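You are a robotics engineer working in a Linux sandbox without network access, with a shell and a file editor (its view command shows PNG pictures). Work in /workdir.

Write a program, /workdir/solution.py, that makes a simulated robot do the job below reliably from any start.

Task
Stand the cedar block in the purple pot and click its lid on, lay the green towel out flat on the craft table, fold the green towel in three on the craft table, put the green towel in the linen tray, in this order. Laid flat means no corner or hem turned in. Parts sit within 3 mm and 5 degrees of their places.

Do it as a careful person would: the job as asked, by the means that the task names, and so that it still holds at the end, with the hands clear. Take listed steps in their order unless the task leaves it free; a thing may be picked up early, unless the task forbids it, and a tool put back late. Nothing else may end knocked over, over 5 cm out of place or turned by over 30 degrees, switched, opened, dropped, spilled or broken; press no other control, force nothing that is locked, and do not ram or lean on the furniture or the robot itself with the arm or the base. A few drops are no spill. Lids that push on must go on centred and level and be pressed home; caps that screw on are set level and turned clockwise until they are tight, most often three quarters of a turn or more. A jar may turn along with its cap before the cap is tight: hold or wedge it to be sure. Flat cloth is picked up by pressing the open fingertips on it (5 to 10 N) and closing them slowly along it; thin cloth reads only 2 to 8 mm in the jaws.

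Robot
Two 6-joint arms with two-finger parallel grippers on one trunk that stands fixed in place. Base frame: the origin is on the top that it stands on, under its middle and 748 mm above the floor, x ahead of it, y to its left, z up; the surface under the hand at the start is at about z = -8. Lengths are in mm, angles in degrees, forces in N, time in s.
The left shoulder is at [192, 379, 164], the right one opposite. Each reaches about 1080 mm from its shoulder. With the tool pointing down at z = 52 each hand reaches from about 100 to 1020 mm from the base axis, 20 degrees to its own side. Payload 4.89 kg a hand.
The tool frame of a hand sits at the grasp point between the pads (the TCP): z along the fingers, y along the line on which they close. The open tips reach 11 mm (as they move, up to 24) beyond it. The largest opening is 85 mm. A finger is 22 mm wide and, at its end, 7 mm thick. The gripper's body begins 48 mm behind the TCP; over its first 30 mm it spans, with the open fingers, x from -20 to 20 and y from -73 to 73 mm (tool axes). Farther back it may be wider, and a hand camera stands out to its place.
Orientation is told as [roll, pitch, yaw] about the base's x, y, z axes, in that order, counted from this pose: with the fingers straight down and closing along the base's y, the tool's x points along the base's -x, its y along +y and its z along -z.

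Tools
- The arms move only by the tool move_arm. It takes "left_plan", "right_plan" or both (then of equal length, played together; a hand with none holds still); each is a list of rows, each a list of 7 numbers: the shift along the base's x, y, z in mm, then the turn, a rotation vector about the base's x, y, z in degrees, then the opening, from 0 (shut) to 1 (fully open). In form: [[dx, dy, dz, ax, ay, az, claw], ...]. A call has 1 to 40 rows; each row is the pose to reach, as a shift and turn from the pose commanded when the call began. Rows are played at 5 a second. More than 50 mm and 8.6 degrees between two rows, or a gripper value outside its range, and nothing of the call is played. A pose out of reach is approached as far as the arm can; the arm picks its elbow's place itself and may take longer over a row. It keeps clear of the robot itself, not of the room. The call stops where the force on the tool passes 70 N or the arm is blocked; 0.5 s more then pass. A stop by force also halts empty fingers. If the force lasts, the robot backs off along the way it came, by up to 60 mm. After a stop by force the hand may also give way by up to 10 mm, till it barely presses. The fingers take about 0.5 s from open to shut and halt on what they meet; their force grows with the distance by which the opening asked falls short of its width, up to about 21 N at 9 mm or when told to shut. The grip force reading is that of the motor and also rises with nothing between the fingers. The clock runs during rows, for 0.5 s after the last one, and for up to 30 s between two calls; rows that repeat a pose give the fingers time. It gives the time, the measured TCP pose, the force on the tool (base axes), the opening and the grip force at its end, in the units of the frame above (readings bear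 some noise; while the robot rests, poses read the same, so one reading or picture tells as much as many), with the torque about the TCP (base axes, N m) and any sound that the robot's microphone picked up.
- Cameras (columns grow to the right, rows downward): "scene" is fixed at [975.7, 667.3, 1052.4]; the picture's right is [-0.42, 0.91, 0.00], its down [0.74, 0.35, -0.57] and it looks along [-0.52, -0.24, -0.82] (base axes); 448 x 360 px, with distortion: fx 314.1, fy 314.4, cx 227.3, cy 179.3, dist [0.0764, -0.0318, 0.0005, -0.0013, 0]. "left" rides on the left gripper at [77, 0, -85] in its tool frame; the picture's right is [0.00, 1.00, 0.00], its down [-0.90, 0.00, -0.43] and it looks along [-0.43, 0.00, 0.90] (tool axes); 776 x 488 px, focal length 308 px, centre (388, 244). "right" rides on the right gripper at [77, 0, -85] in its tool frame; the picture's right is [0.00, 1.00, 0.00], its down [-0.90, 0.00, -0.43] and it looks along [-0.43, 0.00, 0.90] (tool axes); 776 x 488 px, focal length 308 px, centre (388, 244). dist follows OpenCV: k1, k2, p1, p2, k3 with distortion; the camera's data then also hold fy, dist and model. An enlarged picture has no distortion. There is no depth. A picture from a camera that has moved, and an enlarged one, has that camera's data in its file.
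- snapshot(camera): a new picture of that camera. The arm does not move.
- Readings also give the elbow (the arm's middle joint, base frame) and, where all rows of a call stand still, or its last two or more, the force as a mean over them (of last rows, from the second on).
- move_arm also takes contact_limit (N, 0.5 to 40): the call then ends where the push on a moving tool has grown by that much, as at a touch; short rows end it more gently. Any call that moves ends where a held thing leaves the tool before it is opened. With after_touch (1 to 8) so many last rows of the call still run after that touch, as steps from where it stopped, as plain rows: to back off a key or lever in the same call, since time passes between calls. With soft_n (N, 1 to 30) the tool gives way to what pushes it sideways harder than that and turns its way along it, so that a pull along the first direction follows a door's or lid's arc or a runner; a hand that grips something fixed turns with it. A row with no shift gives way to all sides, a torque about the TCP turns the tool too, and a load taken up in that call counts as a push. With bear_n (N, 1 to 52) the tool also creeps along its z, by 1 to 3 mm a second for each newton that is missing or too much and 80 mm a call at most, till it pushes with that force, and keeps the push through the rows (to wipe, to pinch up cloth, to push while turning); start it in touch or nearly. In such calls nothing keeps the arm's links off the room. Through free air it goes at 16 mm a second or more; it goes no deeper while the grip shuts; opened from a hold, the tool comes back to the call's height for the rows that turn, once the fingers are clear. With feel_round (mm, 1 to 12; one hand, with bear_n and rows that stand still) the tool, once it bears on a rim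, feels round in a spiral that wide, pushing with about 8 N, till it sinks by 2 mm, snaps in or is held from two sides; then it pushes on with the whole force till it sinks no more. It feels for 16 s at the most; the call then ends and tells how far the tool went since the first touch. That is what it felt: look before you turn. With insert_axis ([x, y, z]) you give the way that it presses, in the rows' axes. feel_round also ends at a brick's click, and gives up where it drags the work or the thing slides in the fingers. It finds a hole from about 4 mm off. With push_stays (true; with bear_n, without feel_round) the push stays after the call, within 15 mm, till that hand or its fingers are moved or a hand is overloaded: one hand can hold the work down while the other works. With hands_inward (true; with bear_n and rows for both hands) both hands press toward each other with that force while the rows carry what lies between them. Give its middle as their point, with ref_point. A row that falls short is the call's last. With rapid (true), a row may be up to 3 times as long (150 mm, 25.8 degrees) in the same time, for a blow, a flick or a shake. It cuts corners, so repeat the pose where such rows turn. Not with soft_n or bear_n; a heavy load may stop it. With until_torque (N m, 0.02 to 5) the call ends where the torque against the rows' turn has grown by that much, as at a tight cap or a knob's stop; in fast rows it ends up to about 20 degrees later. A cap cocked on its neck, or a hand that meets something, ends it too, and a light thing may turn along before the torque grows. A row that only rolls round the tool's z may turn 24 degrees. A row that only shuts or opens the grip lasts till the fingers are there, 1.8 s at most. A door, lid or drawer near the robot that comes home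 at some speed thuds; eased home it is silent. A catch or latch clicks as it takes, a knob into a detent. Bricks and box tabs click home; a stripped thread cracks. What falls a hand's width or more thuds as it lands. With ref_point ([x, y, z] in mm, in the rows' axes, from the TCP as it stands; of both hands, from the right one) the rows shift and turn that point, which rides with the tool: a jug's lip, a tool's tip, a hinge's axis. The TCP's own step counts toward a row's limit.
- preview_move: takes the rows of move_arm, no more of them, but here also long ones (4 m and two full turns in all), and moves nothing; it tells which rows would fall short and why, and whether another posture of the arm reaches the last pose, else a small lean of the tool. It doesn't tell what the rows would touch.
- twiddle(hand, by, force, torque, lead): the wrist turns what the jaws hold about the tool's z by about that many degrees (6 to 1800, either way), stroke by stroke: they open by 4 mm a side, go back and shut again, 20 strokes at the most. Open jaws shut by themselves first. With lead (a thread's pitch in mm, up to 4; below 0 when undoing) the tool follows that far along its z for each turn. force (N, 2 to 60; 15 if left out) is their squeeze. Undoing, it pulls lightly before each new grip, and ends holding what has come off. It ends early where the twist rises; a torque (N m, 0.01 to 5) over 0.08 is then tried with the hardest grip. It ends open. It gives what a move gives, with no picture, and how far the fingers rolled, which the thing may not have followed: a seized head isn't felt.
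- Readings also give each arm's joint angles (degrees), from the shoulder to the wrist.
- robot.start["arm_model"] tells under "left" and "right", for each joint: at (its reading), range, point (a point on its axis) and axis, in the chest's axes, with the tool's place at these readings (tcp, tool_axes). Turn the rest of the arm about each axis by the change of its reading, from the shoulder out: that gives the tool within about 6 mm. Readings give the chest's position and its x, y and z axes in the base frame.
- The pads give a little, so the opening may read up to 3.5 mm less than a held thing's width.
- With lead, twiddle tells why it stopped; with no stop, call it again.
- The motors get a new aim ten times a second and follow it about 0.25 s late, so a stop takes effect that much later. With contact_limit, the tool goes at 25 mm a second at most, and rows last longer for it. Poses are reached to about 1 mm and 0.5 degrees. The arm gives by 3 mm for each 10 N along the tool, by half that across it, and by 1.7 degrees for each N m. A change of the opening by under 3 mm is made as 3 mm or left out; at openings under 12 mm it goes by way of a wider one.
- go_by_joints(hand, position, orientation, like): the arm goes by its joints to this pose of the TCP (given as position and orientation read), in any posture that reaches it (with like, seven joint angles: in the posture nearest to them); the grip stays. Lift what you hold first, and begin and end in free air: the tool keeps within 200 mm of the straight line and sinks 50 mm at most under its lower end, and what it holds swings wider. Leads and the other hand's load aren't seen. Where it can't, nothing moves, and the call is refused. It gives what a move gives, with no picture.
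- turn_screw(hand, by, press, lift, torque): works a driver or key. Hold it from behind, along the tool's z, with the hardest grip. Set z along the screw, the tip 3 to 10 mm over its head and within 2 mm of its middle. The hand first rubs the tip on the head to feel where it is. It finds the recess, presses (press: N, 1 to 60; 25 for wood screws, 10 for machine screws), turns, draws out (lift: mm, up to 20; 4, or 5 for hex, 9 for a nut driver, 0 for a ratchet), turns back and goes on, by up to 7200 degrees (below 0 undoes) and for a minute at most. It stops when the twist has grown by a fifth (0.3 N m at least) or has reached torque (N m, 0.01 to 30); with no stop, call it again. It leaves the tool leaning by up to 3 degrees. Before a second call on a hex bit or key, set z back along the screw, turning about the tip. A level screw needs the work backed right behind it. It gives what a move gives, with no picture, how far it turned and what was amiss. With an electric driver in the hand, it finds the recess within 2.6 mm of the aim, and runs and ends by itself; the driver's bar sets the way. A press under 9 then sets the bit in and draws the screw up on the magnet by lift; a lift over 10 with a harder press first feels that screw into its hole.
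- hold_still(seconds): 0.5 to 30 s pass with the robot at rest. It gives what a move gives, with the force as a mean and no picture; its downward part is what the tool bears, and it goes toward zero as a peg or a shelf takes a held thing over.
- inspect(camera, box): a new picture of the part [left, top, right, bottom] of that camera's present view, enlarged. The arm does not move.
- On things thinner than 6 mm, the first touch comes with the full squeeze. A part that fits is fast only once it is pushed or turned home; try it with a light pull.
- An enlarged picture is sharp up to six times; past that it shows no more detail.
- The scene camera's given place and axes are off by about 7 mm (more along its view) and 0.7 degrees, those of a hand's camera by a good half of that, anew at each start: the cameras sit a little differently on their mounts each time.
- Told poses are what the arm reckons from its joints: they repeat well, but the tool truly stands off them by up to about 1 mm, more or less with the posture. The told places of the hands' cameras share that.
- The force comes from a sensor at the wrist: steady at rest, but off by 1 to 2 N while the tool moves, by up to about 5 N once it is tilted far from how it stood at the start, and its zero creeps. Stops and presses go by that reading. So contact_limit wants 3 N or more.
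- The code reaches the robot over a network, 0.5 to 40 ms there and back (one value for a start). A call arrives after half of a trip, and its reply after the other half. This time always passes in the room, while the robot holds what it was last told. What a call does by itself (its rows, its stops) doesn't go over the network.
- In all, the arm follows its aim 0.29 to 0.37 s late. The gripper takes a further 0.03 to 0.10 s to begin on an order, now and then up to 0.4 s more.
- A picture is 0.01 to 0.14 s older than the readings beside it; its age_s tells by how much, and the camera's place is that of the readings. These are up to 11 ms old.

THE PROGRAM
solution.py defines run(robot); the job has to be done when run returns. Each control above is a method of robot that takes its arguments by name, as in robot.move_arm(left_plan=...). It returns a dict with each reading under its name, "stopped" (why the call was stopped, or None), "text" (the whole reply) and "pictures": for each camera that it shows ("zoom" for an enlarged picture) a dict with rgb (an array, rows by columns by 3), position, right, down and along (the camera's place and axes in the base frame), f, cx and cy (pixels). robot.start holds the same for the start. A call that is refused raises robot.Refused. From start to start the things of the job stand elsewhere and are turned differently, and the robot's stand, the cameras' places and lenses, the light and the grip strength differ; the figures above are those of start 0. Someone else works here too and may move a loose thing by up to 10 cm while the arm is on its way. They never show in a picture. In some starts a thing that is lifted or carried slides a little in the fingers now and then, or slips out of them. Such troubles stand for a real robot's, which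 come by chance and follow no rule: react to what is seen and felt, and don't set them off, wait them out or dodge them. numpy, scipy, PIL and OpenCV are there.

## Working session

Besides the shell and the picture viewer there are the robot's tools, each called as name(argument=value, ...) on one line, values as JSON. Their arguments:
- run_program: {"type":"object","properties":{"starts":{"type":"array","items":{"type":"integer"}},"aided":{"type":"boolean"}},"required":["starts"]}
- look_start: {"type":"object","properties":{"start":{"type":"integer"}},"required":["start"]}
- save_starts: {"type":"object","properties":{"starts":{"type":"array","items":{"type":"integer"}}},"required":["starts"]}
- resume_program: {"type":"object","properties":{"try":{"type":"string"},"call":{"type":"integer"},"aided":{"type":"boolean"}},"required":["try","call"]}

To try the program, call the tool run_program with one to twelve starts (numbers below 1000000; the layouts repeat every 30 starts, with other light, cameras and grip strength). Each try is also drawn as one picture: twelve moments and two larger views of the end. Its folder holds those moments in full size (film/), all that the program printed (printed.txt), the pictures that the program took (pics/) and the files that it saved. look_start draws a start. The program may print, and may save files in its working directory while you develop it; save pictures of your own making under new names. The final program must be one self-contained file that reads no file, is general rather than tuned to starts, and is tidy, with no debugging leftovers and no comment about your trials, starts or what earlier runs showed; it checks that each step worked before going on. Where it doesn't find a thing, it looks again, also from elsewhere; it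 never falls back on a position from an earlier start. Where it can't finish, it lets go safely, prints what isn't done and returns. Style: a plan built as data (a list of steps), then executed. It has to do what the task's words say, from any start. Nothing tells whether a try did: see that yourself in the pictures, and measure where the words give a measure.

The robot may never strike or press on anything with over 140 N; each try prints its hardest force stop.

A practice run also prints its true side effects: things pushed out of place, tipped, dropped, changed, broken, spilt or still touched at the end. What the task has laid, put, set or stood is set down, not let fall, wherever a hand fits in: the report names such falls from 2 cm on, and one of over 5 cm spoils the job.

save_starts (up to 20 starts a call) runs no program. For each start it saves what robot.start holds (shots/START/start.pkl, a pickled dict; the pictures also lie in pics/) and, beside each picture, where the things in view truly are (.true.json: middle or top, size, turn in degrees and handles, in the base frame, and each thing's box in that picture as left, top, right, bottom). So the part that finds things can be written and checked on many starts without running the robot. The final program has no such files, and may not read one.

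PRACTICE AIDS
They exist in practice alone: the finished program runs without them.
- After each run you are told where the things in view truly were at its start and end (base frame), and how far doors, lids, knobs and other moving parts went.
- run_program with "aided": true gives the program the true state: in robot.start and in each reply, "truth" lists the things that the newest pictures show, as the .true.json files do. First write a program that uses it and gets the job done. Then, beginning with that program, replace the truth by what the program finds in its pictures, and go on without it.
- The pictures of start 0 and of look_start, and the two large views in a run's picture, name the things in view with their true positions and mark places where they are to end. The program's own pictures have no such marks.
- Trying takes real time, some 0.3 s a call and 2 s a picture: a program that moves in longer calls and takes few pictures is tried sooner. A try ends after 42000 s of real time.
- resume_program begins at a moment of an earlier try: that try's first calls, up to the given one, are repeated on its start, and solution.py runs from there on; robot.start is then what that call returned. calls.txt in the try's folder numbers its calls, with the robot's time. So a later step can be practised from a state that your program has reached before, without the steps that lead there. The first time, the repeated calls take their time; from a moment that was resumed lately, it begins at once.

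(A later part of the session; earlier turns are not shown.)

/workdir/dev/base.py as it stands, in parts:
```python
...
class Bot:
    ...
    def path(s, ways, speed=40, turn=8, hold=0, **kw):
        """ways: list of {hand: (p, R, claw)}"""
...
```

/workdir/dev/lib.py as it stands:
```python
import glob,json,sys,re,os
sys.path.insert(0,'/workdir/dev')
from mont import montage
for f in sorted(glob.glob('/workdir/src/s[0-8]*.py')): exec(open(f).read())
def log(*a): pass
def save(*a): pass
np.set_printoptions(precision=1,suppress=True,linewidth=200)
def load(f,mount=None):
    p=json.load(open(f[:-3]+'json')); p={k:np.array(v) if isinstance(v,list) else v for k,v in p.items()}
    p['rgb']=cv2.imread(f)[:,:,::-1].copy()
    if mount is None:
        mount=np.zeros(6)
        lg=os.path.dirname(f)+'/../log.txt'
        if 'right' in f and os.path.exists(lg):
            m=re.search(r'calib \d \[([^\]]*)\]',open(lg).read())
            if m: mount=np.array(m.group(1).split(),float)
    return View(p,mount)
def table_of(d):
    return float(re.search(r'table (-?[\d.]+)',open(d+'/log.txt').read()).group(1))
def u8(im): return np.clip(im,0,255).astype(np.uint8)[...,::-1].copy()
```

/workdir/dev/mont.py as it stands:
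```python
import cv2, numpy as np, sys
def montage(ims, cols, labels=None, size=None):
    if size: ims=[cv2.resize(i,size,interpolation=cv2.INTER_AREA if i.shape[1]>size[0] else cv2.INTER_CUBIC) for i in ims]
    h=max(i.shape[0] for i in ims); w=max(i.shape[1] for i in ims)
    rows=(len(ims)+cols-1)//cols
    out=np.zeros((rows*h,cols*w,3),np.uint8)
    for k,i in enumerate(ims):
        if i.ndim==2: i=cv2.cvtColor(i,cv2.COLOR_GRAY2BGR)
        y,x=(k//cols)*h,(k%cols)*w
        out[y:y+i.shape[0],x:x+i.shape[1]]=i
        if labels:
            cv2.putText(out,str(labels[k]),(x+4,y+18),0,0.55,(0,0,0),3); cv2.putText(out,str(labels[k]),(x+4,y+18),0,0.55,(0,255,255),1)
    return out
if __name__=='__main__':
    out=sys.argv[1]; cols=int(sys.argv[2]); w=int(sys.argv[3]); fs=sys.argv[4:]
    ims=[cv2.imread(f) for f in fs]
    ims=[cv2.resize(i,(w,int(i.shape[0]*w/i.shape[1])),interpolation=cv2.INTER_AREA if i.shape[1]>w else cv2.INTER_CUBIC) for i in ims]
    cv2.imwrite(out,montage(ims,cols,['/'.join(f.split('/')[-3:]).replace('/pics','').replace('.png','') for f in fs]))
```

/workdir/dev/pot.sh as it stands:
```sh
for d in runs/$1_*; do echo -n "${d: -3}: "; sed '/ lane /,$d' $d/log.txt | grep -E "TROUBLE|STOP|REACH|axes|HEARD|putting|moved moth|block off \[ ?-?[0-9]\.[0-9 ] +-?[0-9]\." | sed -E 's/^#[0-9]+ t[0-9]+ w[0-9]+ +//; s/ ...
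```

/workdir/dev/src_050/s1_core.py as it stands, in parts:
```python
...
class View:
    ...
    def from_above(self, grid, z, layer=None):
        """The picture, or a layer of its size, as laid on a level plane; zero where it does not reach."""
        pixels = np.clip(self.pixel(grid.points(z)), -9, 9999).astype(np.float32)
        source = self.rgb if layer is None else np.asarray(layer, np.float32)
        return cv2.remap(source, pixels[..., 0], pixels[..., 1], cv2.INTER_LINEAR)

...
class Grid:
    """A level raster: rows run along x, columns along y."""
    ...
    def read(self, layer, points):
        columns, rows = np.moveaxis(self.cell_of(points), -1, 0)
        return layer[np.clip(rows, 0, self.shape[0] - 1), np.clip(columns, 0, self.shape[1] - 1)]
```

run_program(starts=[400,320,322,323,325,326,327,328,329,301,302,303], aided=true)

```text
start 400: the program ran to its end; ended at 931 s after 520 calls; force stops 0; side effects: none; picture: runs/056_start400/film.png
truly, at the start (base frame, mm): moth guard pot middle [288.0, 413.0, 11.0], turned -108.0 degrees; cedar block middle [290.0, 510.0, 13.0], turned -132.0 degrees; vented lid middle [261.0, 332.0, 10.0], turned -108.0 degrees; green towel middle [356.0, 133.0, 15.0], its own corners [[288.0, 101.0, -5.0], [323.0, 28.0, -5.0], [442.0, 1.0, 13.0], [495.0, 283.0, 5.0]], 34% lying open; linen top [339.0, -274.0, -2.0], turned -95.0 degrees; linen tray middle [339.0, -274.0, 10.0], turned -95.0 degrees
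truly, at the end (base frame, mm): moth guard pot middle [288.0, 414.0, 11.0], turned -108.0 degrees; vented lid middle [288.0, 414.0, 29.0], turned -108.0 degrees; green towel middle [340.0, -270.0, 8.0], its own corners [[480.0, -362.0, 18.0], [192.0, -340.0, 28.0], [202.0, -189.0, 12.0], [494.0, -216.0, 12.0]], 34% lying open; craft table top [351.0, 90.0, -8.0], turned -91.0 degrees; linen top [339.0, -274.0, -2.0], turned -95.0 degrees; linen tray middle [339.0, -274.0, 10.0], turned -95.0 degrees; small yellow t-shirt middle [647.0, 524.0, 24.0], its own corners (two of the hem, then the upper outer ends) [[568.0, 521.0, -6.0], [641.0, 527.0, -6.0], [695.0, 424.0, -7.0], [594.0, 602.0, -7.0]], the middle of its top edge [731.0, 499.0, -3.0], 21% lying open; little grey board middle [288.0, 413.0, -2.0], turned -108.0 degrees
truly, parts that move: bead organiser red lid turns from 0 (shut) to 110 (open) degrees: -0 at the start, -0 to -0 on the way, -0 at the end; bead organiser orange lid turns from 0 (shut) to 110 (open) degrees: -0 at the start, -0 to -0 on the way, -0 at the end
stand the cedar block in the pot: what was held slipped from the fingers
put it in the linen tray: forced for the test
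lay the towel out flat: the towel slipped from the fingers
All steps are done.

start 320: the program ran to its end; ended at 394 s after 244 calls; force stops 0; side effects: none; picture: runs/056_start320/film.png
truly, at the start (base frame, mm): moth guard pot middle [254.0, 195.0, 10.0], turned -90.0 degrees; cedar block middle [269.0, 290.0, 12.0], turned 146.0 degrees; vented lid middle [254.0, 110.0, 8.0], turned -90.0 degrees; green towel middle [375.0, -107.0, 13.0], its own corners [[316.0, -161.0, -6.0], [386.0, -218.0, -6.0], [496.0, -195.0, 7.0], [447.0, 85.0, 5.0]], 33% lying open; linen top [385.0, -463.0, -3.0], turned -98.0 degrees; small yellow t-shirt middle [633.0, 301.0, 22.0], its own corners (two of the hem, then the upper outer ends) [[554.0, 301.0, -8.0], [626.0, 305.0, -8.0], [676.0, 199.0, -8.0], [583.0, 381.0, -8.0]], the middle of its top edge [715.0, 273.0, -4.0], 21% lying open; linen tray middle [385.0, -463.0, 8.0], turned -98.0 degrees; little grey board middle [254.0, 195.0, -4.0], turned -90.0 degrees; bead organiser red lid middle [837.0, 307.0, 36.0], turned to -0.0 degrees (shut 0.0, open 110.0)
truly, at the end (base frame, mm): moth guard pot middle [255.0, 196.0, 10.0], turned -90.0 degrees; vented lid middle [255.0, 196.0, 27.0], turned -90.0 degrees; green towel middle [369.0, -457.0, 7.0], its own corners [[499.0, -564.0, 21.0], [220.0, -512.0, 23.0], [234.0, -367.0, 8.0], [524.0, -417.0, 10.0]], 33% lying open; craft table top [319.0, -120.0, -9.0], turned -93.0 degrees; linen top [385.0, -463.0, -3.0], turned -98.0 degrees; linen tray middle [385.0, -463.0, 8.0], turned -98.0 degrees; small yellow t-shirt middle [633.0, 301.0, 22.0], its own corners (two of the hem, then the upper outer ends) [[554.0, 301.0, -8.0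], [626.0, 305.0, -8.0], [676.0, 199.0, -8.0], [583.0, 381.0, -8.0]], the middle of its top edge [715.0, 273.0, -4.0], 21% lying open
truly, parts that move: bead organiser red lid turns from 0 (shut) to 110 (open) degrees: -0 at the start, -0 to -0 on the way, -0 at the end; bead organiser orange lid turns from 0 (shut) to 110 (open) degrees: -0 at the start, -0 to -0 on the way, -0 at the end; bead organiser yellow lid turns from 0 (shut) to 110 (open) degrees: -0 at the start, -0 to -0 on the way, -0 at the end
put it in the linen tray: forced for the test
All steps are done.

start 322: the program ran to its end; ended at 367 s after 248 calls; force stops 0; side effects: none; picture: runs/056_start322/film.png
truly, at the start (base frame, mm): moth guard pot middle [222.0, 287.0, 15.0], turned -95.0 degrees; cedar block middle [238.0, 355.0, 17.0], turned -31.0 degrees; vented lid middle [214.0, 202.0, 14.0], turned -95.0 degrees; green towel middle [294.0, -5.0, 21.0], its own corners [[232.0, -52.0, -1.0], [287.0, -116.0, -1.0], [323.0, -89.0, 5.0], [368.0, 161.0, 4.0]], 24% lying open; craft table top [310.0, -41.0, -4.0], turned -91.0 degrees; linen top [372.0, -393.0, 2.0], turned -91.0 degrees; small yellow t-shirt middle [608.0, 391.0, 28.0], its own corners (two of the hem, then the upper outer ends) [[529.0, 389.0, -3.0], [601.0, 395.0, -3.0], [655.0, 291.0, -3.0], [555.0, 469.0, -3.0]], the middle of its top edge [691.0, 367.0, 1.0], 21% lying open; bead organiser red lid middle [812.0, 405.0, 42.0], turned to -0.0 degrees (shut 0.0, open 110.0); bead organiser orange lid middle [851.0, 404.0, 42.0], turned to -0.0 degrees (shut 0.0, open 110.0); white sock roll middle [656.0, 296.0, -110.0], turned 156.0 degrees; pink sock roll middle [654.0, 211.0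, -110.0], turned 109.0 degrees; bead organiser yellow lid middle [891.0, 403.0, 42.0], turned to -0.0 degrees (shut 0.0, open 110.0); linen tray middle [372.0, -393.0, 14.0], turned -91.0 degrees; blue sock roll middle [652.0, 126.0, -110.0], turned 62.0 degrees; bead organiser middle [911.0, 405.0, 28.0], turned -1.0 degrees; bead organiser green lid middle [931.0, 403.0, 42.0], turned to -0.0 degrees (shut 0.0, open 110.0)
truly, at the end (base frame, mm): moth guard pot middle [221.0, 287.0, 15.0], turned -95.0 degrees; vented lid middle [221.0, 287.0, 33.0], turned -95.0 degrees; green towel middle [374.0, -401.0, 14.0], its own corners [[512.0, -482.0, 37.0], [225.0, -472.0, 21.0], [224.0, -341.0, 11.0], [519.0, -341.0, 13.0]], 33% lying open; craft table top [310.0, -41.0, -4.0], turned -91.0 degrees; linen top [372.0, -393.0, 2.0], turned -91.0 degrees; linen tray middle [372.0, -393.0, 14.0], turned -91.0 degrees; small yellow t-shirt middle [608.0, 391.0, 28.0], its own corners (two of the hem, then the upper outer ends) [[529.0, 389.0, -3.0], [601.0, 395.0, -3.0], [655.0, 291.0, -3.0], [555.0, 469.0, -3.0]], the middle of its top edge [691.0, 367.0, 1.0], 21% lying open
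truly, parts that move: bead organiser red lid turns from 0 (shut) to 110 (open) degrees: -0 at the start, -0 to -0 on the way, -0 at the end; bead organiser orange lid turns from 0 (shut) to 110 (open) degrees: -0 at the start, -0 to -0 on the way, -0 at the end; bead organiser yellow lid turns from 0 (shut) to 110 (open) degrees: -0 at the start, -0 to -0 on the way, -0 at the end; bead organiser green lid turns from 0 (shut) to 110 (open) degrees: -0 at the start, -0 to -0 on the way, -0 at the end
put it in the linen tray: forced for the test
All steps are done.

start 323: the program ran to its end; ended at 384 s after 348 calls; force stops 0; side effects: none; picture: runs/056_start323/film.png
truly, at the start (base frame, mm): moth guard pot middle [204.0, 274.0, 16.0], turned -102.0 degrees; cedar block middle [220.0, 352.0, 18.0], turned -102.0 degrees; vented lid middle [187.0, 190.0, 14.0], turned -102.0 degrees; green towel middle [287.0, 0.0, 19.0], its own corners [[219.0, -32.0, 0.0], [255.0, -106.0, 0.0], [348.0, -131.0, 7.0], [429.0, 142.0, 11.0]], 33% lying open; linen top [456.0, -351.0, 3.0], turned -89.0 degrees; linen tray middle [456.0, -351.0, 14.0], turned -89.0 degrees; small yellow t-shirt middle [564.0, 414.0, 29.0], its own corners (two of the hem, then the upper outer ends) [[485.0, 406.0, -2.0], [557.0, 418.0, -2.0], [617.0, 318.0, -2.0], [506.0, 489.0, -2.0]], the middle of its top edge [648.0, 395.0, 2.0], 21% lying open; sock organiser middle [511.0, -28.0, -114.0], turned -87.0 degrees; beige project tray middle [511.0, -28.0, -130.0], turned -87.0 degrees; bead organiser red lid middle [766.0, 442.0, 43.0], turned to -0.0 degrees (shut 0.0, open 110.0)
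truly, at the end (base frame, mm): moth guard pot middle [200.0, 278.0, 16.0], turned -102.0 degrees; vented lid middle [200.0, 278.0, 33.0], turned -102.0 degrees; green towel middle [454.0, -348.0, 12.0], its own corners [[606.0, -420.0, 24.0], [314.0, -433.0, 21.0], [305.0, -283.0, 16.0], [594.0, -277.0, 24.0]], 34% lying open; craft table top [296.0, -38.0, -3.0], turned -87.0 degrees; linen top [456.0, -351.0, 3.0], turned -89.0 degrees; linen tray middle [456.0, -351.0, 14.0], turned -89.0 degrees; small yellow t-shirt middle [564.0, 414.0, 29.0], its own corners (two of the hem, then the upper outer ends) [[485.0, 406.0, -2.0], [557.0, 418.0, -2.0], [617.0, 318.0, -2.0], [506.0, 489.0, -2.0]], the middle of its top edge [648.0, 395.0, 2.0], 21% lying open
truly, parts that move: bead organiser red lid turns from 0 (shut) to 110 (open) degrees: -0 at the start, -0 to -0 on the way, -0 at the end; bead organiser orange lid turns from 0 (shut) to 110 (open) degrees: -0 at the start, -0 to -0 on the way, -0 at the end; bead organiser yellow lid turns from 0 (shut) to 110 (open) degrees: -0 at the start, -0 to -0 on the way, -0 at the end
put it in the linen tray: forced for the test
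All steps are done.

start 325: the program ran to its end; ended at 381 s after 248 calls; force stops 0; side effects: none; picture: runs/056_start325/film.png
truly, at the start (base frame, mm): moth guard pot middle [284.0, 336.0, 15.0], turned 169.0 degrees; cedar block middle [288.0, 397.0, 17.0], turned -96.0 degrees; vented lid middle [272.0, 233.0, 13.0], turned -96.0 degrees; green towel middle [412.0, 31.0, 18.0], its own corners [[336.0, 14.0, -1.0], [358.0, -66.0, -1.0], [463.0, -110.0, 25.0], [581.0, 145.0, 13.0]], 32% lying open; linen top [328.0, -359.0, 2.0], turned -96.0 degrees; small yellow t-shirt middle [669.0, 385.0, 27.0], its own corners (two of the hem, then the upper outer ends) [[590.0, 390.0, -3.0], [663.0, 390.0, -3.0], [707.0, 282.0, -3.0], [623.0, 468.0, -3.0]], the middle of its top edge [750.0, 354.0, 1.0], 21% lying open; bead organiser red lid middle [873.0, 382.0, 41.0], turned to -0.0 degrees (shut 0.0, open 110.0); bead organiser orange lid middle [913.0, 377.0, 41.0], turned to -0.0 degrees (shut 0.0, open 110.0); bead organiser yellow lid middle [952.0, 373.0, 41.0], turned to -0.0 degrees (shut 0.0, open 110.0); white sock roll middle [709.0, 286.0, -110.0], turned 151.0 degrees; bead organiser middle [972.0, 373.0, 28.0], turned -6.0 degrees; bead organiser green lid middle [992.0, 369.0, 41.0], turned to -0.0 degrees (shut 0.0, open 110.0); knitted square middle [982.0, 536.0, 19.0], its own corners [[885.0, 451.0, 20.0], [1062.0, 438.0, 19.0], [1075.0, 615.0, 19.0], [899.0, 628.0, 19.0]], 100% lying open; linen tray middle [328.0, -359.0, 13.0], turned -96.0 degrees; pink sock roll middle [699.0, 202.0, -110.0], turned 104.0 degrees; bead organiser blue lid middle [1031.0, 364.0, 41.0], turned to -0.0 degrees (shut 0.0, open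 110.0)
truly, at the end (base frame, mm): moth guard pot middle [283.0, 307.0, 15.0], turned 168.0 degrees; vented lid middle [283.0, 307.0, 32.0], turned -96.0 degrees; green towel middle [347.0, -358.0, 11.0], its own corners [[488.0, -452.0, 24.0], [198.0, -425.0, 13.0], [209.0, -274.0, 16.0], [498.0, -304.0, 15.0]], 33% lying open; craft table top [335.0, -20.0, -4.0], turned -96.0 degrees; linen top [328.0, -359.0, 2.0], turned -96.0 degrees; linen tray middle [328.0, -359.0, 13.0], turned -96.0 degrees; small yellow t-shirt middle [669.0, 385.0, 27.0], its own corners (two of the hem, then the upper outer ends) [[590.0, 390.0, -3.0], [663.0, 390.0, -3.0], [707.0, 282.0, -3.0], [623.0, 468.0, -3.0]], the middle of its top edge [750.0, 354.0, 1.0], 21% lying open; little grey board middle [280.0, 318.0, 1.0], turned -96.0 degrees
truly, parts that move: bead organiser red lid turns from 0 (shut) to 110 (open) degrees: -0 at the start, -0 to -0 on the way, -0 at the end; bead organiser orange lid turns from 0 (shut) to 110 (open) degrees: -0 at the start, -0 to -0 on the way, -0 at the end; bead organiser yellow lid turns from 0 (shut) to 110 (open) degrees: -0 at the start, -0 to -0 on the way, -0 at the end; bead organiser green lid turns from 0 (shut) to 110 (open) degrees: -0 at the start, -0 to -0 on the way, -0 at the end; bead organiser blue lid turns from 0 (shut) to 110 (open) degrees: -0 at the start, -0 to -0 on the way, -0 at the end
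put it in the linen tray: forced for the test
All steps are done.

start 326: the program ran to its end; ended at 459 s after 276 calls; force stops 0; side effects: none; picture: runs/056_start326/film.png
truly, at the start (base frame, mm): moth guard pot middle [250.0, 220.0, 16.0], turned -81.0 degrees; cedar block middle [238.0, 299.0, 18.0], turned -81.0 degrees; vented lid middle [262.0, 136.0, 15.0], turned -81.0 degrees; green towel middle [284.0, -37.0, 19.0], its own corners [[215.0, -72.0, 0.0], [259.0, -146.0, 0.0], [293.0, -121.0, 19.0], [410.0, 126.0, 10.0]], 31% lying open; craft table top [284.0, -96.0, -3.0], turned -92.0 degrees; linen top [359.0, -449.0, 3.0], turned -80.0 degrees; linen tray middle [359.0, -449.0, 15.0], turned -80.0 degrees; small yellow t-shirt middle [584.0, 336.0, 29.0], its own corners (two of the hem, then the upper outer ends) [[505.0, 334.0, -1.0], [577.0, 340.0, -1.0], [631.0, 236.0, -2.0], [532.0, 414.0, -2.0]], the middle of its top edge [667.0, 311.0, 2.0], 21% lying open; bead organiser red lid middle [788.0, 349.0, 43.0], turned to -0.0 degrees (shut 0.0, open 110.0); bead organiser orange lid middle [827.0, 348.0, 43.0], turned to -0.0 degrees (shut 0.0, open 110.0); pink sock roll middle [629.0, 155.0, -109.0], turned 108.0 degrees
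truly, at the end (base frame, mm): moth guard pot middle [250.0, 220.0, 16.0], turned -81.0 degrees; vented lid middle [250.0, 220.0, 34.0], turned -81.0 degrees; green towel middle [357.0, -453.0, 15.0], its own corners [[517.0, -501.0, 29.0], [238.0, -558.0, 31.0], [201.0, -415.0, 13.0], [488.0, -368.0, 24.0]], 33% lying open; craft table top [284.0, -96.0, -3.0], turned -92.0 degrees; linen top [359.0, -449.0, 3.0], turned -80.0 degrees; linen tray middle [359.0, -449.0, 15.0], turned -80.0 degrees; small yellow t-shirt middle [584.0, 336.0, 29.0], its own corners (two of the hem, then the upper outer ends) [[505.0, 334.0, -1.0], [577.0, 340.0, -1.0], [631.0, 236.0, -2.0], [532.0, 414.0, -2.0]], the middle of its top edge [667.0, 311.0, 2.0], 21% lying open; little grey board middle [250.0, 220.0, 3.0], turned -81.0 degrees
truly, parts that move: bead organiser red lid turns from 0 (shut) to 110 (open) degrees: -0 at the start, -0 to -0 on the way, -0 at the end; bead organiser orange lid turns from 0 (shut) to 110 (open) degrees: -0 at the start, -0 to -0 on the way, -0 at the end; bead organiser yellow lid turns from 0 (shut) to 110 (open) degrees: -0 at the start, -0 to -0 on the way, -0 at the end
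put it in the linen tray: forced for the test
All steps are done.

start 327: the program ran to its end; ended at 383 s after 262 calls; force stops 0; side effects: none; picture: runs/056_start327/film.png
truly, at the start (base frame, mm): moth guard pot middle [221.0, 228.0, 19.0], turned -89.0 degrees; cedar block middle [220.0, 308.0, 21.0], turned -89.0 degrees; vented lid middle [222.0, 143.0, 17.0], turned -89.0 degrees; green towel middle [372.0, -54.0, 22.0], its own corners [[315.0, -104.0, 3.0], [373.0, -165.0, 3.0], [486.0, -155.0, 21.0], [463.0, 129.0, 13.0]], 34% lying open; craft table top [312.0, -100.0, 0.0], turned -91.0 degrees; linen top [402.0, -451.0, 6.0], turned -106.0 degrees; small yellow t-shirt middle [605.0, 336.0, 32.0], its own corners (two of the hem, then the upper outer ends) [[526.0, 332.0, 1.0], [598.0, 340.0, 1.0], [653.0, 237.0, 1.0], [551.0, 414.0, 1.0]], the middle of its top edge [689.0, 312.0, 5.0], 21% lying open; linen tray middle [402.0, -451.0, 17.0], turned -106.0 degrees; bead organiser red lid middle [808.0, 353.0, 46.0], turned to -0.0 degrees (shut 0.0, open 110.0)
truly, at the end (base frame, mm): moth guard pot middle [222.0, 229.0, 19.0], turned -89.0 degrees; vented lid middle [222.0, 229.0, 36.0], turned -92.0 degrees; green towel middle [392.0, -442.0, 16.0], its own corners [[498.0, -566.0, 25.0], [228.0, -474.0, 26.0], [272.0, -331.0, 15.0], [550.0, -424.0, 16.0]], 34% lying open; craft table top [312.0, -100.0, 0.0], turned -91.0 degrees; linen top [402.0, -451.0, 6.0], turned -106.0 degrees; linen tray middle [402.0, -451.0, 17.0], turned -106.0 degrees; small yellow t-shirt middle [605.0, 336.0, 32.0], its own corners (two of the hem, then the upper outer ends) [[526.0, 332.0, 1.0], [598.0, 340.0, 1.0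], [653.0, 237.0, 1.0], [551.0, 414.0, 1.0]], the middle of its top edge [689.0, 312.0, 5.0], 21% lying open
truly, parts that move: bead organiser red lid turns from 0 (shut) to 110 (open) degrees: -0 at the start, -0 to -0 on the way, -0 at the end; bead organiser orange lid turns from 0 (shut) to 110 (open) degrees: -0 at the start, -0 to -0 on the way, -0 at the end; bead organiser yellow lid turns from 0 (shut) to 110 (open) degrees: -0 at the start, -0 to -0 on the way, -0 at the end; bead organiser green lid turns from 0 (shut) to 110 (open) degrees: -0 at the start, -0 to -0 on the way, -0 at the end; bead organiser blue lid turns from 0 (shut) to 110 (open) degrees: -0 at the start, -0 to -0 on the way, -0 at the end; bead organiser purple lid turns from 0 (shut) to 110 (open) degrees: -0 at the start, -0 to -0 on the way, -0 at the end
put it in the linen tray: forced for the test
All steps are done.

start 328: the program ran to its end; ended at 432 s after 261 calls; force stops 0; side effects: none; picture: runs/056_start328/film.png
truly, at the start (base frame, mm): moth guard pot middle [284.0, 209.0, 18.0], turned 172.0 degrees; cedar block middle [292.0, 285.0, 20.0], turned -107.0 degrees; vented lid middle [244.0, 127.0, 16.0], turned -107.0 degrees; green towel middle [344.0, -53.0, 21.0], its own corners [[277.0, -80.0, 2.0], [311.0, -155.0, 2.0], [349.0, -119.0, 15.0], [487.0, 97.0, 12.0]], 30% lying open; craft table top [304.0, -121.0, -1.0], turned -96.0 degrees; linen top [383.0, -473.0, 5.0], turned -93.0 degrees; linen tray middle [383.0, -473.0, 16.0], turned -93.0 degrees; small yellow t-shirt middle [639.0, 284.0, 31.0], its own corners (two of the hem, then the upper outer ends) [[560.0, 288.0, 0.0], [632.0, 288.0, 0.0], [677.0, 180.0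, 0.0], [593.0, 366.0, 0.0]], the middle of its top edge [719.0, 252.0, 4.0], 21% lying open; long divider middle [485.0, -434.0, -116.0], turned -6.0 degrees; long divider middle [481.0, -476.0, -116.0], turned -6.0 degrees
truly, at the end (base frame, mm): moth guard pot middle [284.0, 210.0, 18.0], turned 172.0 degrees; vented lid middle [284.0, 210.0, 35.0], turned -108.0 degrees; green towel middle [372.0, -464.0, 14.0], its own corners [[503.0, -564.0, 30.0], [219.0, -531.0, 32.0], [230.0, -384.0, 14.0], [521.0, -416.0, 19.0]], 34% lying open; craft table top [304.0, -121.0, -1.0], turned -96.0 degrees; linen top [383.0, -473.0, 5.0], turned -93.0 degrees; linen tray middle [383.0, -473.0, 16.0], turned -93.0 degrees; small yellow t-shirt middle [639.0, 284.0, 31.0], its own corners (two of the hem, then the upper outer ends) [[560.0, 288.0, 0.0], [632.0, 288.0, 0.0], [677.0, 180.0, 0.0], [593.0, 366.0, 0.0]], the middle of its top edge [719.0, 252.0, 4.0], 21% lying open; little grey board middle [269.0, 209.0, 4.0], turned -107.0 degrees
truly, parts that move: bead organiser red lid turns from 0 (shut) to 110 (open) degrees: -0 at the start, -0 to -0 on the way, -0 at the end; bead organiser orange lid turns from 0 (shut) to 110 (open) degrees: -0 at the start, -0 to -0 on the way, -0 at the end; bead organiser yellow lid turns from 0 (shut) to 110 (open) degrees: -0 at the start, -0 to -0 on the way, -0 at the end
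put it in the linen tray: forced for the test
All steps are done.

start 329: the program ran to its end; ended at 362 s after 223 calls; force stops 0; side effects: none; picture: runs/056_start329/film.png
truly, at the start (base frame, mm): moth guard pot middle [298.0, 346.0, 11.0], turned -95.0 degrees; cedar block middle [289.0, 409.0, 13.0], turned 58.0 degrees; vented lid middle [290.0, 261.0, 9.0], turned -95.0 degrees; green towel middle [412.0, 104.0, 14.0], its own corners [[340.0, 51.0, -5.0], [403.0, -9.0, -5.0], [454.0, 28.0, -1.0], [496.0, 287.0, 3.0]], 30% lying open; linen top [412.0, -317.0, -2.0], turned -92.0 degrees; small yellow t-shirt middle [655.0, 429.0, 23.0], its own corners (two of the hem, then the upper outer ends) [[576.0, 430.0, -7.0], [648.0, 433.0, -7.0], [698.0, 328.0, -7.0], [605.0, 509.0, -7.0]], the middle of its top edge [737.0, 401.0, -3.0], 21% lying open; little grey board middle [298.0, 346.0, -3.0], turned -95.0 degrees; bead organiser red lid middle [859.0, 435.0, 37.0], turned to -0.0 degrees (shut 0.0, open 110.0)
truly, at the end (base frame, mm): moth guard pot middle [298.0, 347.0, 11.0], turned -95.0 degrees; vented lid middle [298.0, 347.0, 28.0], turned -95.0 degrees; green towel middle [416.0, -316.0, 8.0], its own corners [[548.0, -415.0, 18.0], [268.0, -384.0, 29.0], [275.0, -234.0, 6.0], [569.0, -264.0, 6.0]], 34% lying open; craft table top [340.0, 8.0, -8.0], turned -94.0 degrees; linen top [412.0, -317.0, -2.0], turned -92.0 degrees; linen tray middle [412.0, -317.0, 9.0], turned -92.0 degrees; small yellow t-shirt middle [655.0, 429.0, 23.0], its own corners (two of the hem, then the upper outer ends) [[576.0, 430.0, -7.0], [648.0, 433.0, -7.0], [698.0, 328.0, -7.0], [605.0, 509.0, -7.0]], the middle of its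 top edge [737.0, 401.0, -3.0], 21% lying open; little grey board middle [298.0, 346.0, -3.0], turned -95.0 degrees
truly, parts that move: bead organiser red lid turns from 0 (shut) to 110 (open) degrees: -0 at the start, -0 to -0 on the way, -0 at the end; bead organiser orange lid turns from 0 (shut) to 110 (open) degrees: -0 at the start, -0 to -0 on the way, -0 at the end; bead organiser yellow lid turns from 0 (shut) to 110 (open) degrees: -0 at the start, -0 to -0 on the way, -0 at the end; bead organiser green lid turns from 0 (shut) to 110 (open) degrees: -0 at the start, -0 to -0 on the way, -0 at the end; bead organiser blue lid turns from 0 (shut) to 110 (open) degrees: -0 at the start, -0 to -0 on the way, -0 at the end
put it in the linen tray: forced for the test
All steps are done.

start 301: the program ran to its end; ended at 396 s after 246 calls; force stops 0; side effects: none; picture: runs/056_start301/film.png
truly, at the start (base frame, mm): moth guard pot middle [267.0, 193.0, 18.0], turned -84.0 degrees; cedar block middle [280.0, 297.0, 20.0], turned 67.0 degrees; vented lid middle [275.0, 108.0, 16.0], turned -84.0 degrees; green towel middle [366.0, -86.0, 25.0], its own corners [[299.0, -121.0, 2.0], [334.0, -194.0, 2.0], [333.0, -149.0, 72.0], [502.0, 46.0, 29.0]], 22% lying open; linen top [356.0, -490.0, 5.0], turned -102.0 degrees; linen tray middle [356.0, -490.0, 16.0], turned -102.0 degrees; small yellow t-shirt middle [630.0, 291.0, 30.0], its own corners (two of the hem, then the upper outer ends) [[551.0, 289.0, 0.0], [623.0, 295.0, 0.0], [676.0, 191.0, 0.0], [578.0, 370.0, 0.0]], the middle of its top edge [713.0, 266.0, 4.0], 21% lying open; pink sock roll middle [674.0, 110.0, -107.0], turned 108.0 degrees; little grey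 board middle [267.0, 193.0, 4.0], turned -84.0 degrees; blue sock roll middle [671.0, 25.0, -107.0], turned 61.0 degrees; bead organiser red lid middle [834.0, 303.0, 44.0], turned to -0.0 degrees (shut 0.0, open 110.0)
truly, at the end (base frame, mm): moth guard pot middle [266.0, 225.0, 18.0], turned -85.0 degrees; vented lid middle [266.0, 225.0, 35.0], turned -83.0 degrees; green towel middle [336.0, -481.0, 15.0], its own corners [[462.0, -589.0, 25.0], [187.0, -527.0, 25.0], [206.0, -381.0, 17.0], [484.0, -472.0, 31.0]], 34% lying open; craft table top [328.0, -139.0, -1.0], turned -92.0 degrees; linen top [356.0, -490.0, 5.0], turned -102.0 degrees; linen tray middle [356.0, -490.0, 16.0], turned -102.0 degrees; small yellow t-shirt middle [630.0, 291.0, 30.0], its own corners (two of the hem, then the upper outer ends) [[551.0, 289.0, 0.0], [623.0, 295.0, 0.0], [676.0, 191.0, 0.0], [578.0, 370.0, 0.0]], the middle of its top edge [713.0, 266.0, 4.0], 21% lying open; little grey board middle [267.0, 193.0, 4.0], turned -84.0 degrees
truly, parts that move: bead organiser red lid turns from 0 (shut) to 110 (open) degrees: -0 at the start, -0 to -0 on the way, -0 at the end; bead organiser orange lid turns from 0 (shut) to 110 (open) degrees: -0 at the start, -0 to -0 on the way, -0 at the end; bead organiser yellow lid turns from 0 (shut) to 110 (open) degrees: -0 at the start, -0 to -0 on the way, -0 at the end
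put it in the linen tray: forced for the test
All steps are done.

start 302: the program ran to its end; ended at 396 s after 275 calls; force stops 0; side effects: none; picture: runs/056_start302/film.png
truly, at the start (base frame, mm): moth guard pot middle [220.0, 321.0, 14.0], turned 80.0 degrees; cedar block middle [222.0, 390.0, 16.0], turned -99.0 degrees; vented lid middle [196.0, 228.0, 13.0], turned -99.0 degrees; green towel middle [225.0, 34.0, 19.0], its own corners [[156.0, 5.0, -2.0], [194.0, -70.0, -2.0], [210.0, -65.0, 17.0], [327.0, 194.0, 31.0]], 26% lying open; craft table top [255.0, -8.0, -5.0], turned -91.0 degrees; linen top [397.0, -344.0, 1.0], turned -95.0 degrees; linen tray middle [397.0, -344.0, 13.0], turned -95.0 degrees; sock organiser middle [470.0, -14.0, -116.0], turned -91.0 degrees; beige project tray middle [470.0, -14.0, -132.0], turned -91.0 degrees; long divider middle [463.0, -304.0, -120.0], turned -1.0 degrees
truly, at the end (base frame, mm): moth guard pot middle [221.0, 320.0, 14.0], turned 80.0 degrees; vented lid middle [221.0, 320.0, 32.0], turned -100.0 degrees; green towel middle [392.0, -351.0, 15.0], its own corners [[524.0, -435.0, 34.0], [244.0, -408.0, 20.0], [253.0, -279.0, 26.0], [547.0, -311.0, 28.0]], 30% lying open; craft table top [255.0, -8.0, -5.0], turned -91.0 degrees; linen top [397.0, -344.0, 1.0], turned -95.0 degrees; linen tray middle [397.0, -344.0, 13.0], turned -95.0 degrees; small yellow t-shirt middle [555.0, 424.0, 27.0], its own corners (two of the hem, then the upper outer ends) [[476.0, 421.0, -3.0], [548.0, 428.0, -3.0], [601.0, 324.0, -4.0], [502.0, 502.0, -4.0]], the middle of its top edge [638.0, 399.0, 0.0], 21% lying open
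truly, parts that move: bead organiser red lid turns from 0 (shut) to 110 (open) degrees: -0 at the start, -0 to -0 on the way, -0 at the end; bead organiser orange lid turns from 0 (shut) to 110 (open) degrees: -0 at the start, -0 to -0 on the way, -0 at the end
put it in the linen tray: forced for the test
All steps are done.

start 303: the program ran to its end; ended at 457 s after 276 calls; force stops 0; side effects: none; picture: runs/056_start303/film.png
truly, at the start (base frame, mm): moth guard pot middle [267.0, 307.0, 19.0], turned -88.0 degrees; cedar block middle [237.0, 392.0, 21.0], turned -21.0 degrees; vented lid middle [270.0, 222.0, 17.0], turned -88.0 degrees; green towel middle [369.0, 46.0, 22.0], its own corners [[309.0, 3.0, 2.0], [364.0, -63.0, 2.0], [389.0, -29.0, 25.0], [481.0, 213.0, 15.0]], 30% lying open; linen top [470.0, -348.0, 6.0], turned -86.0 degrees; linen tray middle [470.0, -348.0, 17.0], turned -86.0 degrees; beige project tray middle [530.0, 7.0, -127.0], turned -87.0 degrees
truly, at the end (base frame, mm): moth guard pot middle [267.0, 308.0, 19.0], turned -88.0 degrees; vented lid middle [267.0, 308.0, 36.0], turned -88.0 degrees; green towel middle [477.0, -355.0, 16.0], its own corners [[620.0, -424.0, 33.0], [336.0, -443.0, 18.0], [329.0, -297.0, 16.0], [622.0, -282.0, 20.0]], 32% lying open; craft table top [315.0, -3.0, 0.0], turned -87.0 degrees; linen top [470.0, -348.0, 6.0], turned -86.0 degrees; linen tray middle [470.0, -348.0, 17.0], turned -86.0 degrees; small yellow t-shirt middle [582.0, 450.0, 31.0], its own corners (two of the hem, then the upper outer ends) [[503.0, 441.0, 1.0], [575.0, 453.0, 1.0], [635.0, 354.0, 1.0], [523.0, 524.0, 1.0]], the middle of its top edge [666.0, 431.0, 5.0], 21%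 lying open; little grey board middle [267.0, 307.0, 5.0], turned -88.0 degrees
truly, parts that move: bead organiser red lid turns from 0 (shut) to 110 (open) degrees: -0 at the start, -0 to -0 on the way, -0 at the end; bead organiser orange lid turns from 0 (shut) to 110 (open) degrees: -0 at the start, -0 to -0 on the way, -0 at the end; bead organiser yellow lid turns from 0 (shut) to 110 (open) degrees: -0 at the start, -0 to -0 on the way, -0 at the end; bead organiser green lid turns from 0 (shut) to 110 (open) degrees: -0 at the start, -0 to -0 on the way, -0 at the end
put it in the linen tray: forced for the test
All steps are done.
```

```bash
cd /workdir; sh dev/sum.sh 056 | grep -v "forced for"; sh dev/pot.sh 056
```

```text
== 301 [ 426. -130.], [1. 0.]
   |LAY [0.22] p7.2 p6.8 s555 p2.7 s252 [1.00] f6 |F1 p6.5/4.6 [0.68] f10 |F2 p6.5/6.1 [0.34] f16 |STOW [0.34] p9.1/11.0 
   [0.34] [0.34] f14 |STOW [0.34] [0.34] f15
== 302 [386. -10.], [1. 0.]
   |LAY [0.26] p6.8 p6.5 s506 p2.7 s246 [1.00] f13 p3.4/4.2 [1.00] f10 |F1 p4.2/4.6 [0.67] f17 |F2 p5.3/6.1 [0.33] f13 |STOW [0.33] p11.0/9.9 
   [0.30] [0.30] f27 |STOW [0.30] [0.30] f27
== 303 [418. -10.], [1. 0.1]
   |LAY [0.30] p3.9 p4.5 s571 p3.9 s263 [0.99] f15 p2.8/3.9 [0.99] f9 |F1 p3.9/3.9 [0.68] f15 |F2 p3.9/3.9 [0.35] f11 |STOW [0.35] p13.7/8.1 
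   [0.32] [0.32] f14 |STOW [0.32] [0.32] f12
== 320 [ 410. -120.], [1. 0.]
   |LAY [0.33] p3.1 p4.4 s563 p4.4 s266 [0.98] f12 |F1 p5.2/4.4 [0.68] f6 |F2 p4.4/4.8 [0.35] f10 |STOW [0.35] p12.4/13.2 
   [0.33] [0.33] f8 |STOW [0.33] [0.33] f9
== 322 [410. -50.], [1. 0.]
   |LAY [0.24] p4.4 p5.9 s568 p4.4 s267 [1.00] f8 |F1 p5.2/5.9 [0.68] f14 |F2 p4.4/4.8 [0.35] f10 |STOW [0.35] p15.2/10.7 
   [0.33] [0.33] f16 |STOW [0.33] [0.33] f17
== 323 [402. -30.], [1. 0.]
   |LAY [0.33] p3.1 p4.4 s571 p4.4 s261 [1.00] f7 |F1 p4.1/6.1 [0.68] f10 |F2 p4.4/6.1 [0.36] f10 |STOW [0.36] p12.9/9.5 
   [0.34] [0.34] f13 |STOW [0.34] [0.34] f11
== 325 [426. -10.], [1. 0.]
   |LAY [0.32] p4.3 p6.0 s571 p3.6 s263 [1.00] f7 |F1 p6.0/4.3 [0.68] f13 |F2 p4.3/4.8 [0.35] f9 |STOW [0.35] p11.5/10.3 
   [0.33] [0.33] f12 |STOW [0.33] [0.33] f12
== 326 [ 402. -100.], [1. 0.]
   |LAY [0.31] p2.7 p4.4 s569 p4.1 s262 [1.00] f18 p6.5/5.1 [0.99] f9 |F1 p4.8/4.8 [0.69] f7 |F2 p4.4/5.4 [0.34] f8 |STOW [0.34] p12.2/9.9 
   [0.33] [0.33] f14 |STOW [0.33] [0.33] f27
== 327 [418. -90.], [1. 0.]
   |LAY [0.34] p3.2 p4.8 s569 p3.5 s258 [0.99] f10 |F1 p6.4/7.0 [0.69] f6 |F2 p4.5/4.5 [0.34] f10 |STOW [0.34] p14.1/15.7 
   [0.34] [0.34] f8 |STOW [0.34] [0.34] f7
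== 328 [ 410. -120.], [1. 0.]
   |LAY [0.30] p4.7 p6.8 s565 p3.9 s269 [0.99] f14 p5.2/7.3 [1.00] f8 |F1 p5.2/4.4 [0.69] f7 |F2 p6.0/4.7 [0.34] f9 |STOW [0.34] p15.1/11.7 
   [0.34] [0.34] f9 |STOW [0.34] [0.34] f10
== 329 [426. 20.], [1. 0.]
   |LAY [0.30] p3.2 p6.8 s573 p2.8 s266 [0.99] f9 |F1 p4.4/4.4 [0.69] f8 |F2 p4.4/6.0 [0.34] f10 |STOW [0.34] p15.6/8.4 
   [0.34] [0.34] f8 |STOW [0.34] [0.34] f8
== 400 [434. 80.], [1. 0.]
   
   !#55 stand the cedar block in the pot what was held slipped from the fingers
   |LAY [0.34] p3.3 p4.8 s567 p3.6 s256 [0.99] f10 |F1 p6.3/3.9 [0.69] f7 |F2 p4.5/4.5 [0.34] f6 |STOW [0.34] p15.9/17.7 
   [0.29] [0.29] f47 |LAY p8.4 [0.20] p6.0 p6.0 s453 s471 s478 p4.8 s478 s497 
   !#341 lay the towel out flat the towel slipped from the fingers
   |LAY [0.35] p4.8 p3.6 s543 p4.8 s572 p3.6 s229 s232 p4.5 s573 p4.5 s262 [0.98] f27 p4.5/4.5 [1.00] f13 |F1 p4.5/4.8 [0.69] f8 |F2 p4.5/6.0 [0.35] f13 |STOW [0.35] p12.9/8.7 [0.34] f9
301: moved pot [267. 193. 18.] [265. 224. 18.] 0;B -85 0; [1. 2.3 8. ];B -85 0; [ 0.4 -1.1 8. ];L -85 0;moved pot [265. 224. 18.] [266. 225. 17.] 0;HEARD snap; {block: ([ 0. -2. 7.], 0), lid: ([ 0. -1. 19.], 0)}
302: B -45 0; [-0.4 0.5 8. ];L -45 24;L -45 0;HEARD snap; {block: ([0. 1. 6.], 0), lid: ([ 1. -1. 19.], 0)}
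303: B -85 0; [ 0.1 -4. 8. ];B -85 0; [-0.8 -1.1 8. ];B -85 0; [ 0.1 -0.2 8. ];L -85 0;moved pot [267. 307. 19.] [266. 309. 18.] 0;HEARD snap;moved pot [266. 309. 18.] [267. 308. 19.] 0; {block: ([0. 1. 5.], 0), lid: ([ 0. 1. 17.], 0)}
320: B -85 0; [ 0. -1.5 8. ];B -85 0; [-0.5 0.8 8. ];L -85 0;moved pot [254. 195. 10.] [255. 196. 9.] 0;HEARD snap; {block: ([0. 1. 6.], 0), lid: ([ 0. -1. 19.], 0)}
322: B -45 0; [-1.1 0.6 8. ]; [-1.1 0.5 8. ];L -65 16;L -45 0;HEARD snap; {block: ([-1. 1. 6.], 0), lid: ([ 0. 1. 18.], 0)}
323: B -45 24; [ 1.3 -0.7 8. ];B -65 24; [-0.9 0.9 8. ]; [-0.9 0.8 8. ];L -65 24;L -45 24;moved pot [204. 274. 16.] [202. 278. 16.] 0;HEARD snap;moved pot [202. 278. 16.] [200. 278. 16.] 0; {block: ([1. 1. 6.], 0), lid: ([ 0. 0. 17.], 0)}
325: moved pot [284. 336. 15.] [283. 306. 15.] 0;B -85 0; [ 0.5 -1.7 8. ];B -85 0; [ 0.4 -0.7 8. ]; [ 0.3 -0.7 8. ];L -85 0;moved pot [283. 306. 15.] [284. 307. 14.] 0;HEARD snap; {block: ([ 0. -1. 7.], 0), lid: ([ 0. 1. 18.], 0)}
326: B -85 0; [-0.4 2. 8. ];B -85 0; [ 0.8 -1.3 8. ];B -85 0; [-0. 0.1 8. ];L -85 0;HEARD snap; {block: ([0. 2. 6.], 0), lid: ([ 0. 1. 17.], 0)}
327: B -45 16; [ 1.9 -0.4 8. ];B -85 0; [0.5 0.1 8. ]; [ 0.4 -0. 8. ];L -85 0;moved pot [221. 228. 19.] [223. 229. 19.] 0;HEARD snap; {block: ([-1. 1. 6.], 0), lid: ([ 0. 0. 18.], 0)}
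328: B -85 0; [ 1.9 -6.9 8. ];B -85 0; [-0.1 0.2 8. ];L -85 0;moved pot [284. 209. 18.] [285. 211. 17.] 0;HEARD snap;moved pot [285. 211. 17.] [284. 210. 18.] 0; {block: ([0. 1. 5.], 0), lid: ([ 1. 1. 17.], 0)}
329: B -85 0; [0.4 0.1 8. ];L -85 0;HEARD snap; {block: ([0. 2. 5.], 0), lid: ([ 0. 1. 17.], 0)}
400: B -85 16;STOP stopped in row 5 (right hand): the held thing left the tool; the commanded pose is now the measured one;TROUBLE stand the cedar block in the pot what was held slipped from the fingers;B -85 16; [ 0.1 -6.6 8. ];B -85 0; [-0.1 -1.4 8. ];B -85 0; [ 0. -0.1 8. ]; [-0. -0.1 8. ];L -85 0;HEARD snap; {block: ([-1. 0. 6.], 1), lid: ([ 0. 1. 17.], 0)}
```

```bash
cd /workdir; grep -H "plain\|into tray\|stowed" runs/056_*/log.txt | cut -c15-170 | awk -F: '{k=$1 substr($2,index($2,"st"),3)} !(k in s){s[k]=1; print}' | head -40; grep -n -A8 "into tray" runs/056_start400/log.txt | cut -c1-220 | head -12; ls runs/056_start400/pics | grep png | sed -n 30,48p | tr '\n' ' '
```

```text
301/log.txt:#193 t331 w684 into tray -18 14
301/log.txt:#226 t375 w788 stowed ((117, -80), (129, 75), (-169, 84), (-160, -69))
302/log.txt:#222 t333 w868 into tray 0 0
302/log.txt:#255 t375 w968 stowed ((140, -81), (147, 56), (-156, 62), (-148, -79))
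303/log.txt:#223 t394 w894 into tray 0 0
303/log.txt:#256 t436 w986 stowed ((148, -86), (155, 63), (-144, 71), (-141, -85))
320/log.txt:#191 t330 w700 into tray -18 14
320/log.txt:#224 t373 w800 stowed ((127, -82), (132, 74), (-164, 83), (-159, -73))
322/log.txt:#195 t303 w686 into tray 0 0
322/log.txt:#228 t346 w792 stowed ((147, -88), (152, 64), (-143, 67), (-147, -81))
323/log.txt:#301 t324 w679 into tray 0 0
323/log.txt:#331 t365 w778 stowed ((147, -73), (148, 77), (-152, 81), (-145, -77))
325/log.txt:#195 t320 w668 into tray 20 0
325/log.txt:#228 t361 w771 stowed ((171, -74), (169, 83), (-134, 78), (-124, -77))
326/log.txt:#223 t395 w839 into tray 0 0
326/log.txt:#256 t438 w929 stowed ((149, -76), (142, 74), (-158, 66), (-141, -84))
327/log.txt:#209 t320 w670 into tray -18 14
327/log.txt:#242 t362 w768 stowed ((126, -85), (144, 69), (-153, 92), (-164, -68))
328/log.txt:#208 t369 w832 into tray -18 14
328/log.txt:#241 t412 w926 stowed ((125, -84), (144, 69), (-150, 105), (-165, -66))
329/log.txt:#176 t303 w625 into tray 0 0
329/log.txt:#206 t343 w721 stowed ((141, -93), (156, 68), (-138, 93), (-146, -70))
400/log.txt:#253 t365 w717 into tray 0 0
400/log.txt:#283 t405 w820 stowed ((131, -83), (141, 33), (-155, 52), (-154, -108))
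400/log.txt:#508 t908 w2274 into tray 0 0
400/log.txt:#510 t915 w2309 plain release
96:#253 t365 w717 into tray 0 0
97-#255 t372 w762 plain release
98-#257 t375 w781 TROUBLE put it in the linen tray forced for the test
99-#258 t375 w782    T ((481, -328, 103), (199, -308, 127), (193, -235, 7), (487, -257, 7)) 0.20 138.00
100-#274 t397 w811    T ((478, -332, 34), (184, -367, 23), (185, -231, 7), (478, -260, 6)) 0.29 42.00
101-#274 t397 w811 outline 1 ([ 330.7 -306.2], [ 1.  -0.1], 307.23, 170.54) (([ 173.  -377.5], 88.41), ([ 477.1 -362.4], 93.21), ([ 485.5 -247.5], 101.11), ([ 188.5 -212. ], 95.43))
102-#277 t402 w816 tray ([ 341.  -271.9], [ 1.  -0.1], 366.00, 236.00)
103-#280 t403 w818    T ((478, -332, 34), (184, -367, 23), (185, -231, 7), (478, -260, 6)) 0.29 42.00
104-#280 t403 w818 outline 1 ([ 334.6 -296.7], [ 1.  -0.1], 305.74, 165.52) (([ 179. -369.], 87.00), ([ 464.6 -370.1], 101.99), ([ 488.1 -254.4], 93.51), ([ 192.9 -207.9], 93.54))
--
190:#508 t908 w2274 into tray 0 0
191-#510 t915 w2309 plain release
186_right.png 192_right.png 198_left.png 210_right.png 226_right.png 236_scene.png 247_right.png 260_right.png 273_right.png 277_right.png 280_right.png 287_left.png 288_right.png 294_scene.png 305_right.png 307_left.png 308_right.png 314_right.png 317_right.png 
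```

```bash
cd /workdir; for d in runs/056_*; do echo -n "${d: -3} "; grep -A1 "forced for" $d/log.txt | tail -1 | cut -c16-; done; python3 - <<'EOF'
exec(open('/workdir/dev/lib.py').read())
ims=[];lab=[]
for d in sorted(glob.glob('runs/056_*')):
    c=np.array(re.findall(r' tray \(\[([^\]]*)\]',open(d+'/log.txt').read())[-1].split(),float)
    f=max(glob.glob(d+'/pics/*right.png'),key=lambda f:int(os.path.basename(f).split('_')[0]))
    v=load(f); g=Grid(c-(210,160),c+(210,160),1.3); ims.append(u8(v.from_above(g,25))); lab.append(d[-3:])
cv2.imwrite('/workdir/view/a.png',montage(ims,6,lab))
EOF
```

```text
301    T ((462, -589, 25), (187, -527, 25), (206, -381, 17), (484, -472, 31)) 0.34 37.00
302    T ((524, -435, 34), (244, -408, 20), (253, -279, 26), (547, -311, 28)) 0.30 39.00
303    T ((620, -424, 33), (336, -443, 18), (329, -297, 16), (622, -282, 20)) 0.32 40.00
320    T ((499, -564, 21), (220, -512, 23), (234, -367, 8), (524, -417, 10)) 0.33 27.00
322    T ((512, -482, 38), (225, -472, 21), (224, -341, 11), (519, -341, 13)) 0.33 38.00
323    T ((606, -420, 24), (314, -433, 21), (305, -283, 16), (594, -277, 24)) 0.34 33.00
325    T ((488, -452, 24), (198, -425, 13), (209, -274, 16), (498, -304, 15)) 0.33 30.00
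326    T ((517, -501, 29), (238, -558, 31), (201, -415, 13), (488, -368, 24)) 0.33 34.00
327    T ((498, -566, 25), (228, -474, 26), (272, -331, 15), (550, -424, 16)) 0.34 34.00
328    T ((503, -564, 30), (219, -531, 32), (230, -384, 14), (521, -416, 19)) 0.34 33.00
329    T ((548, -415, 18), (268, -384, 29), (275, -234, 6), (569, -264, 6)) 0.34 30.00
400    T ((481, -328, 103), (199, -308, 127), (193, -235, 7), (487, -257, 7)) 0.20 138.00
```

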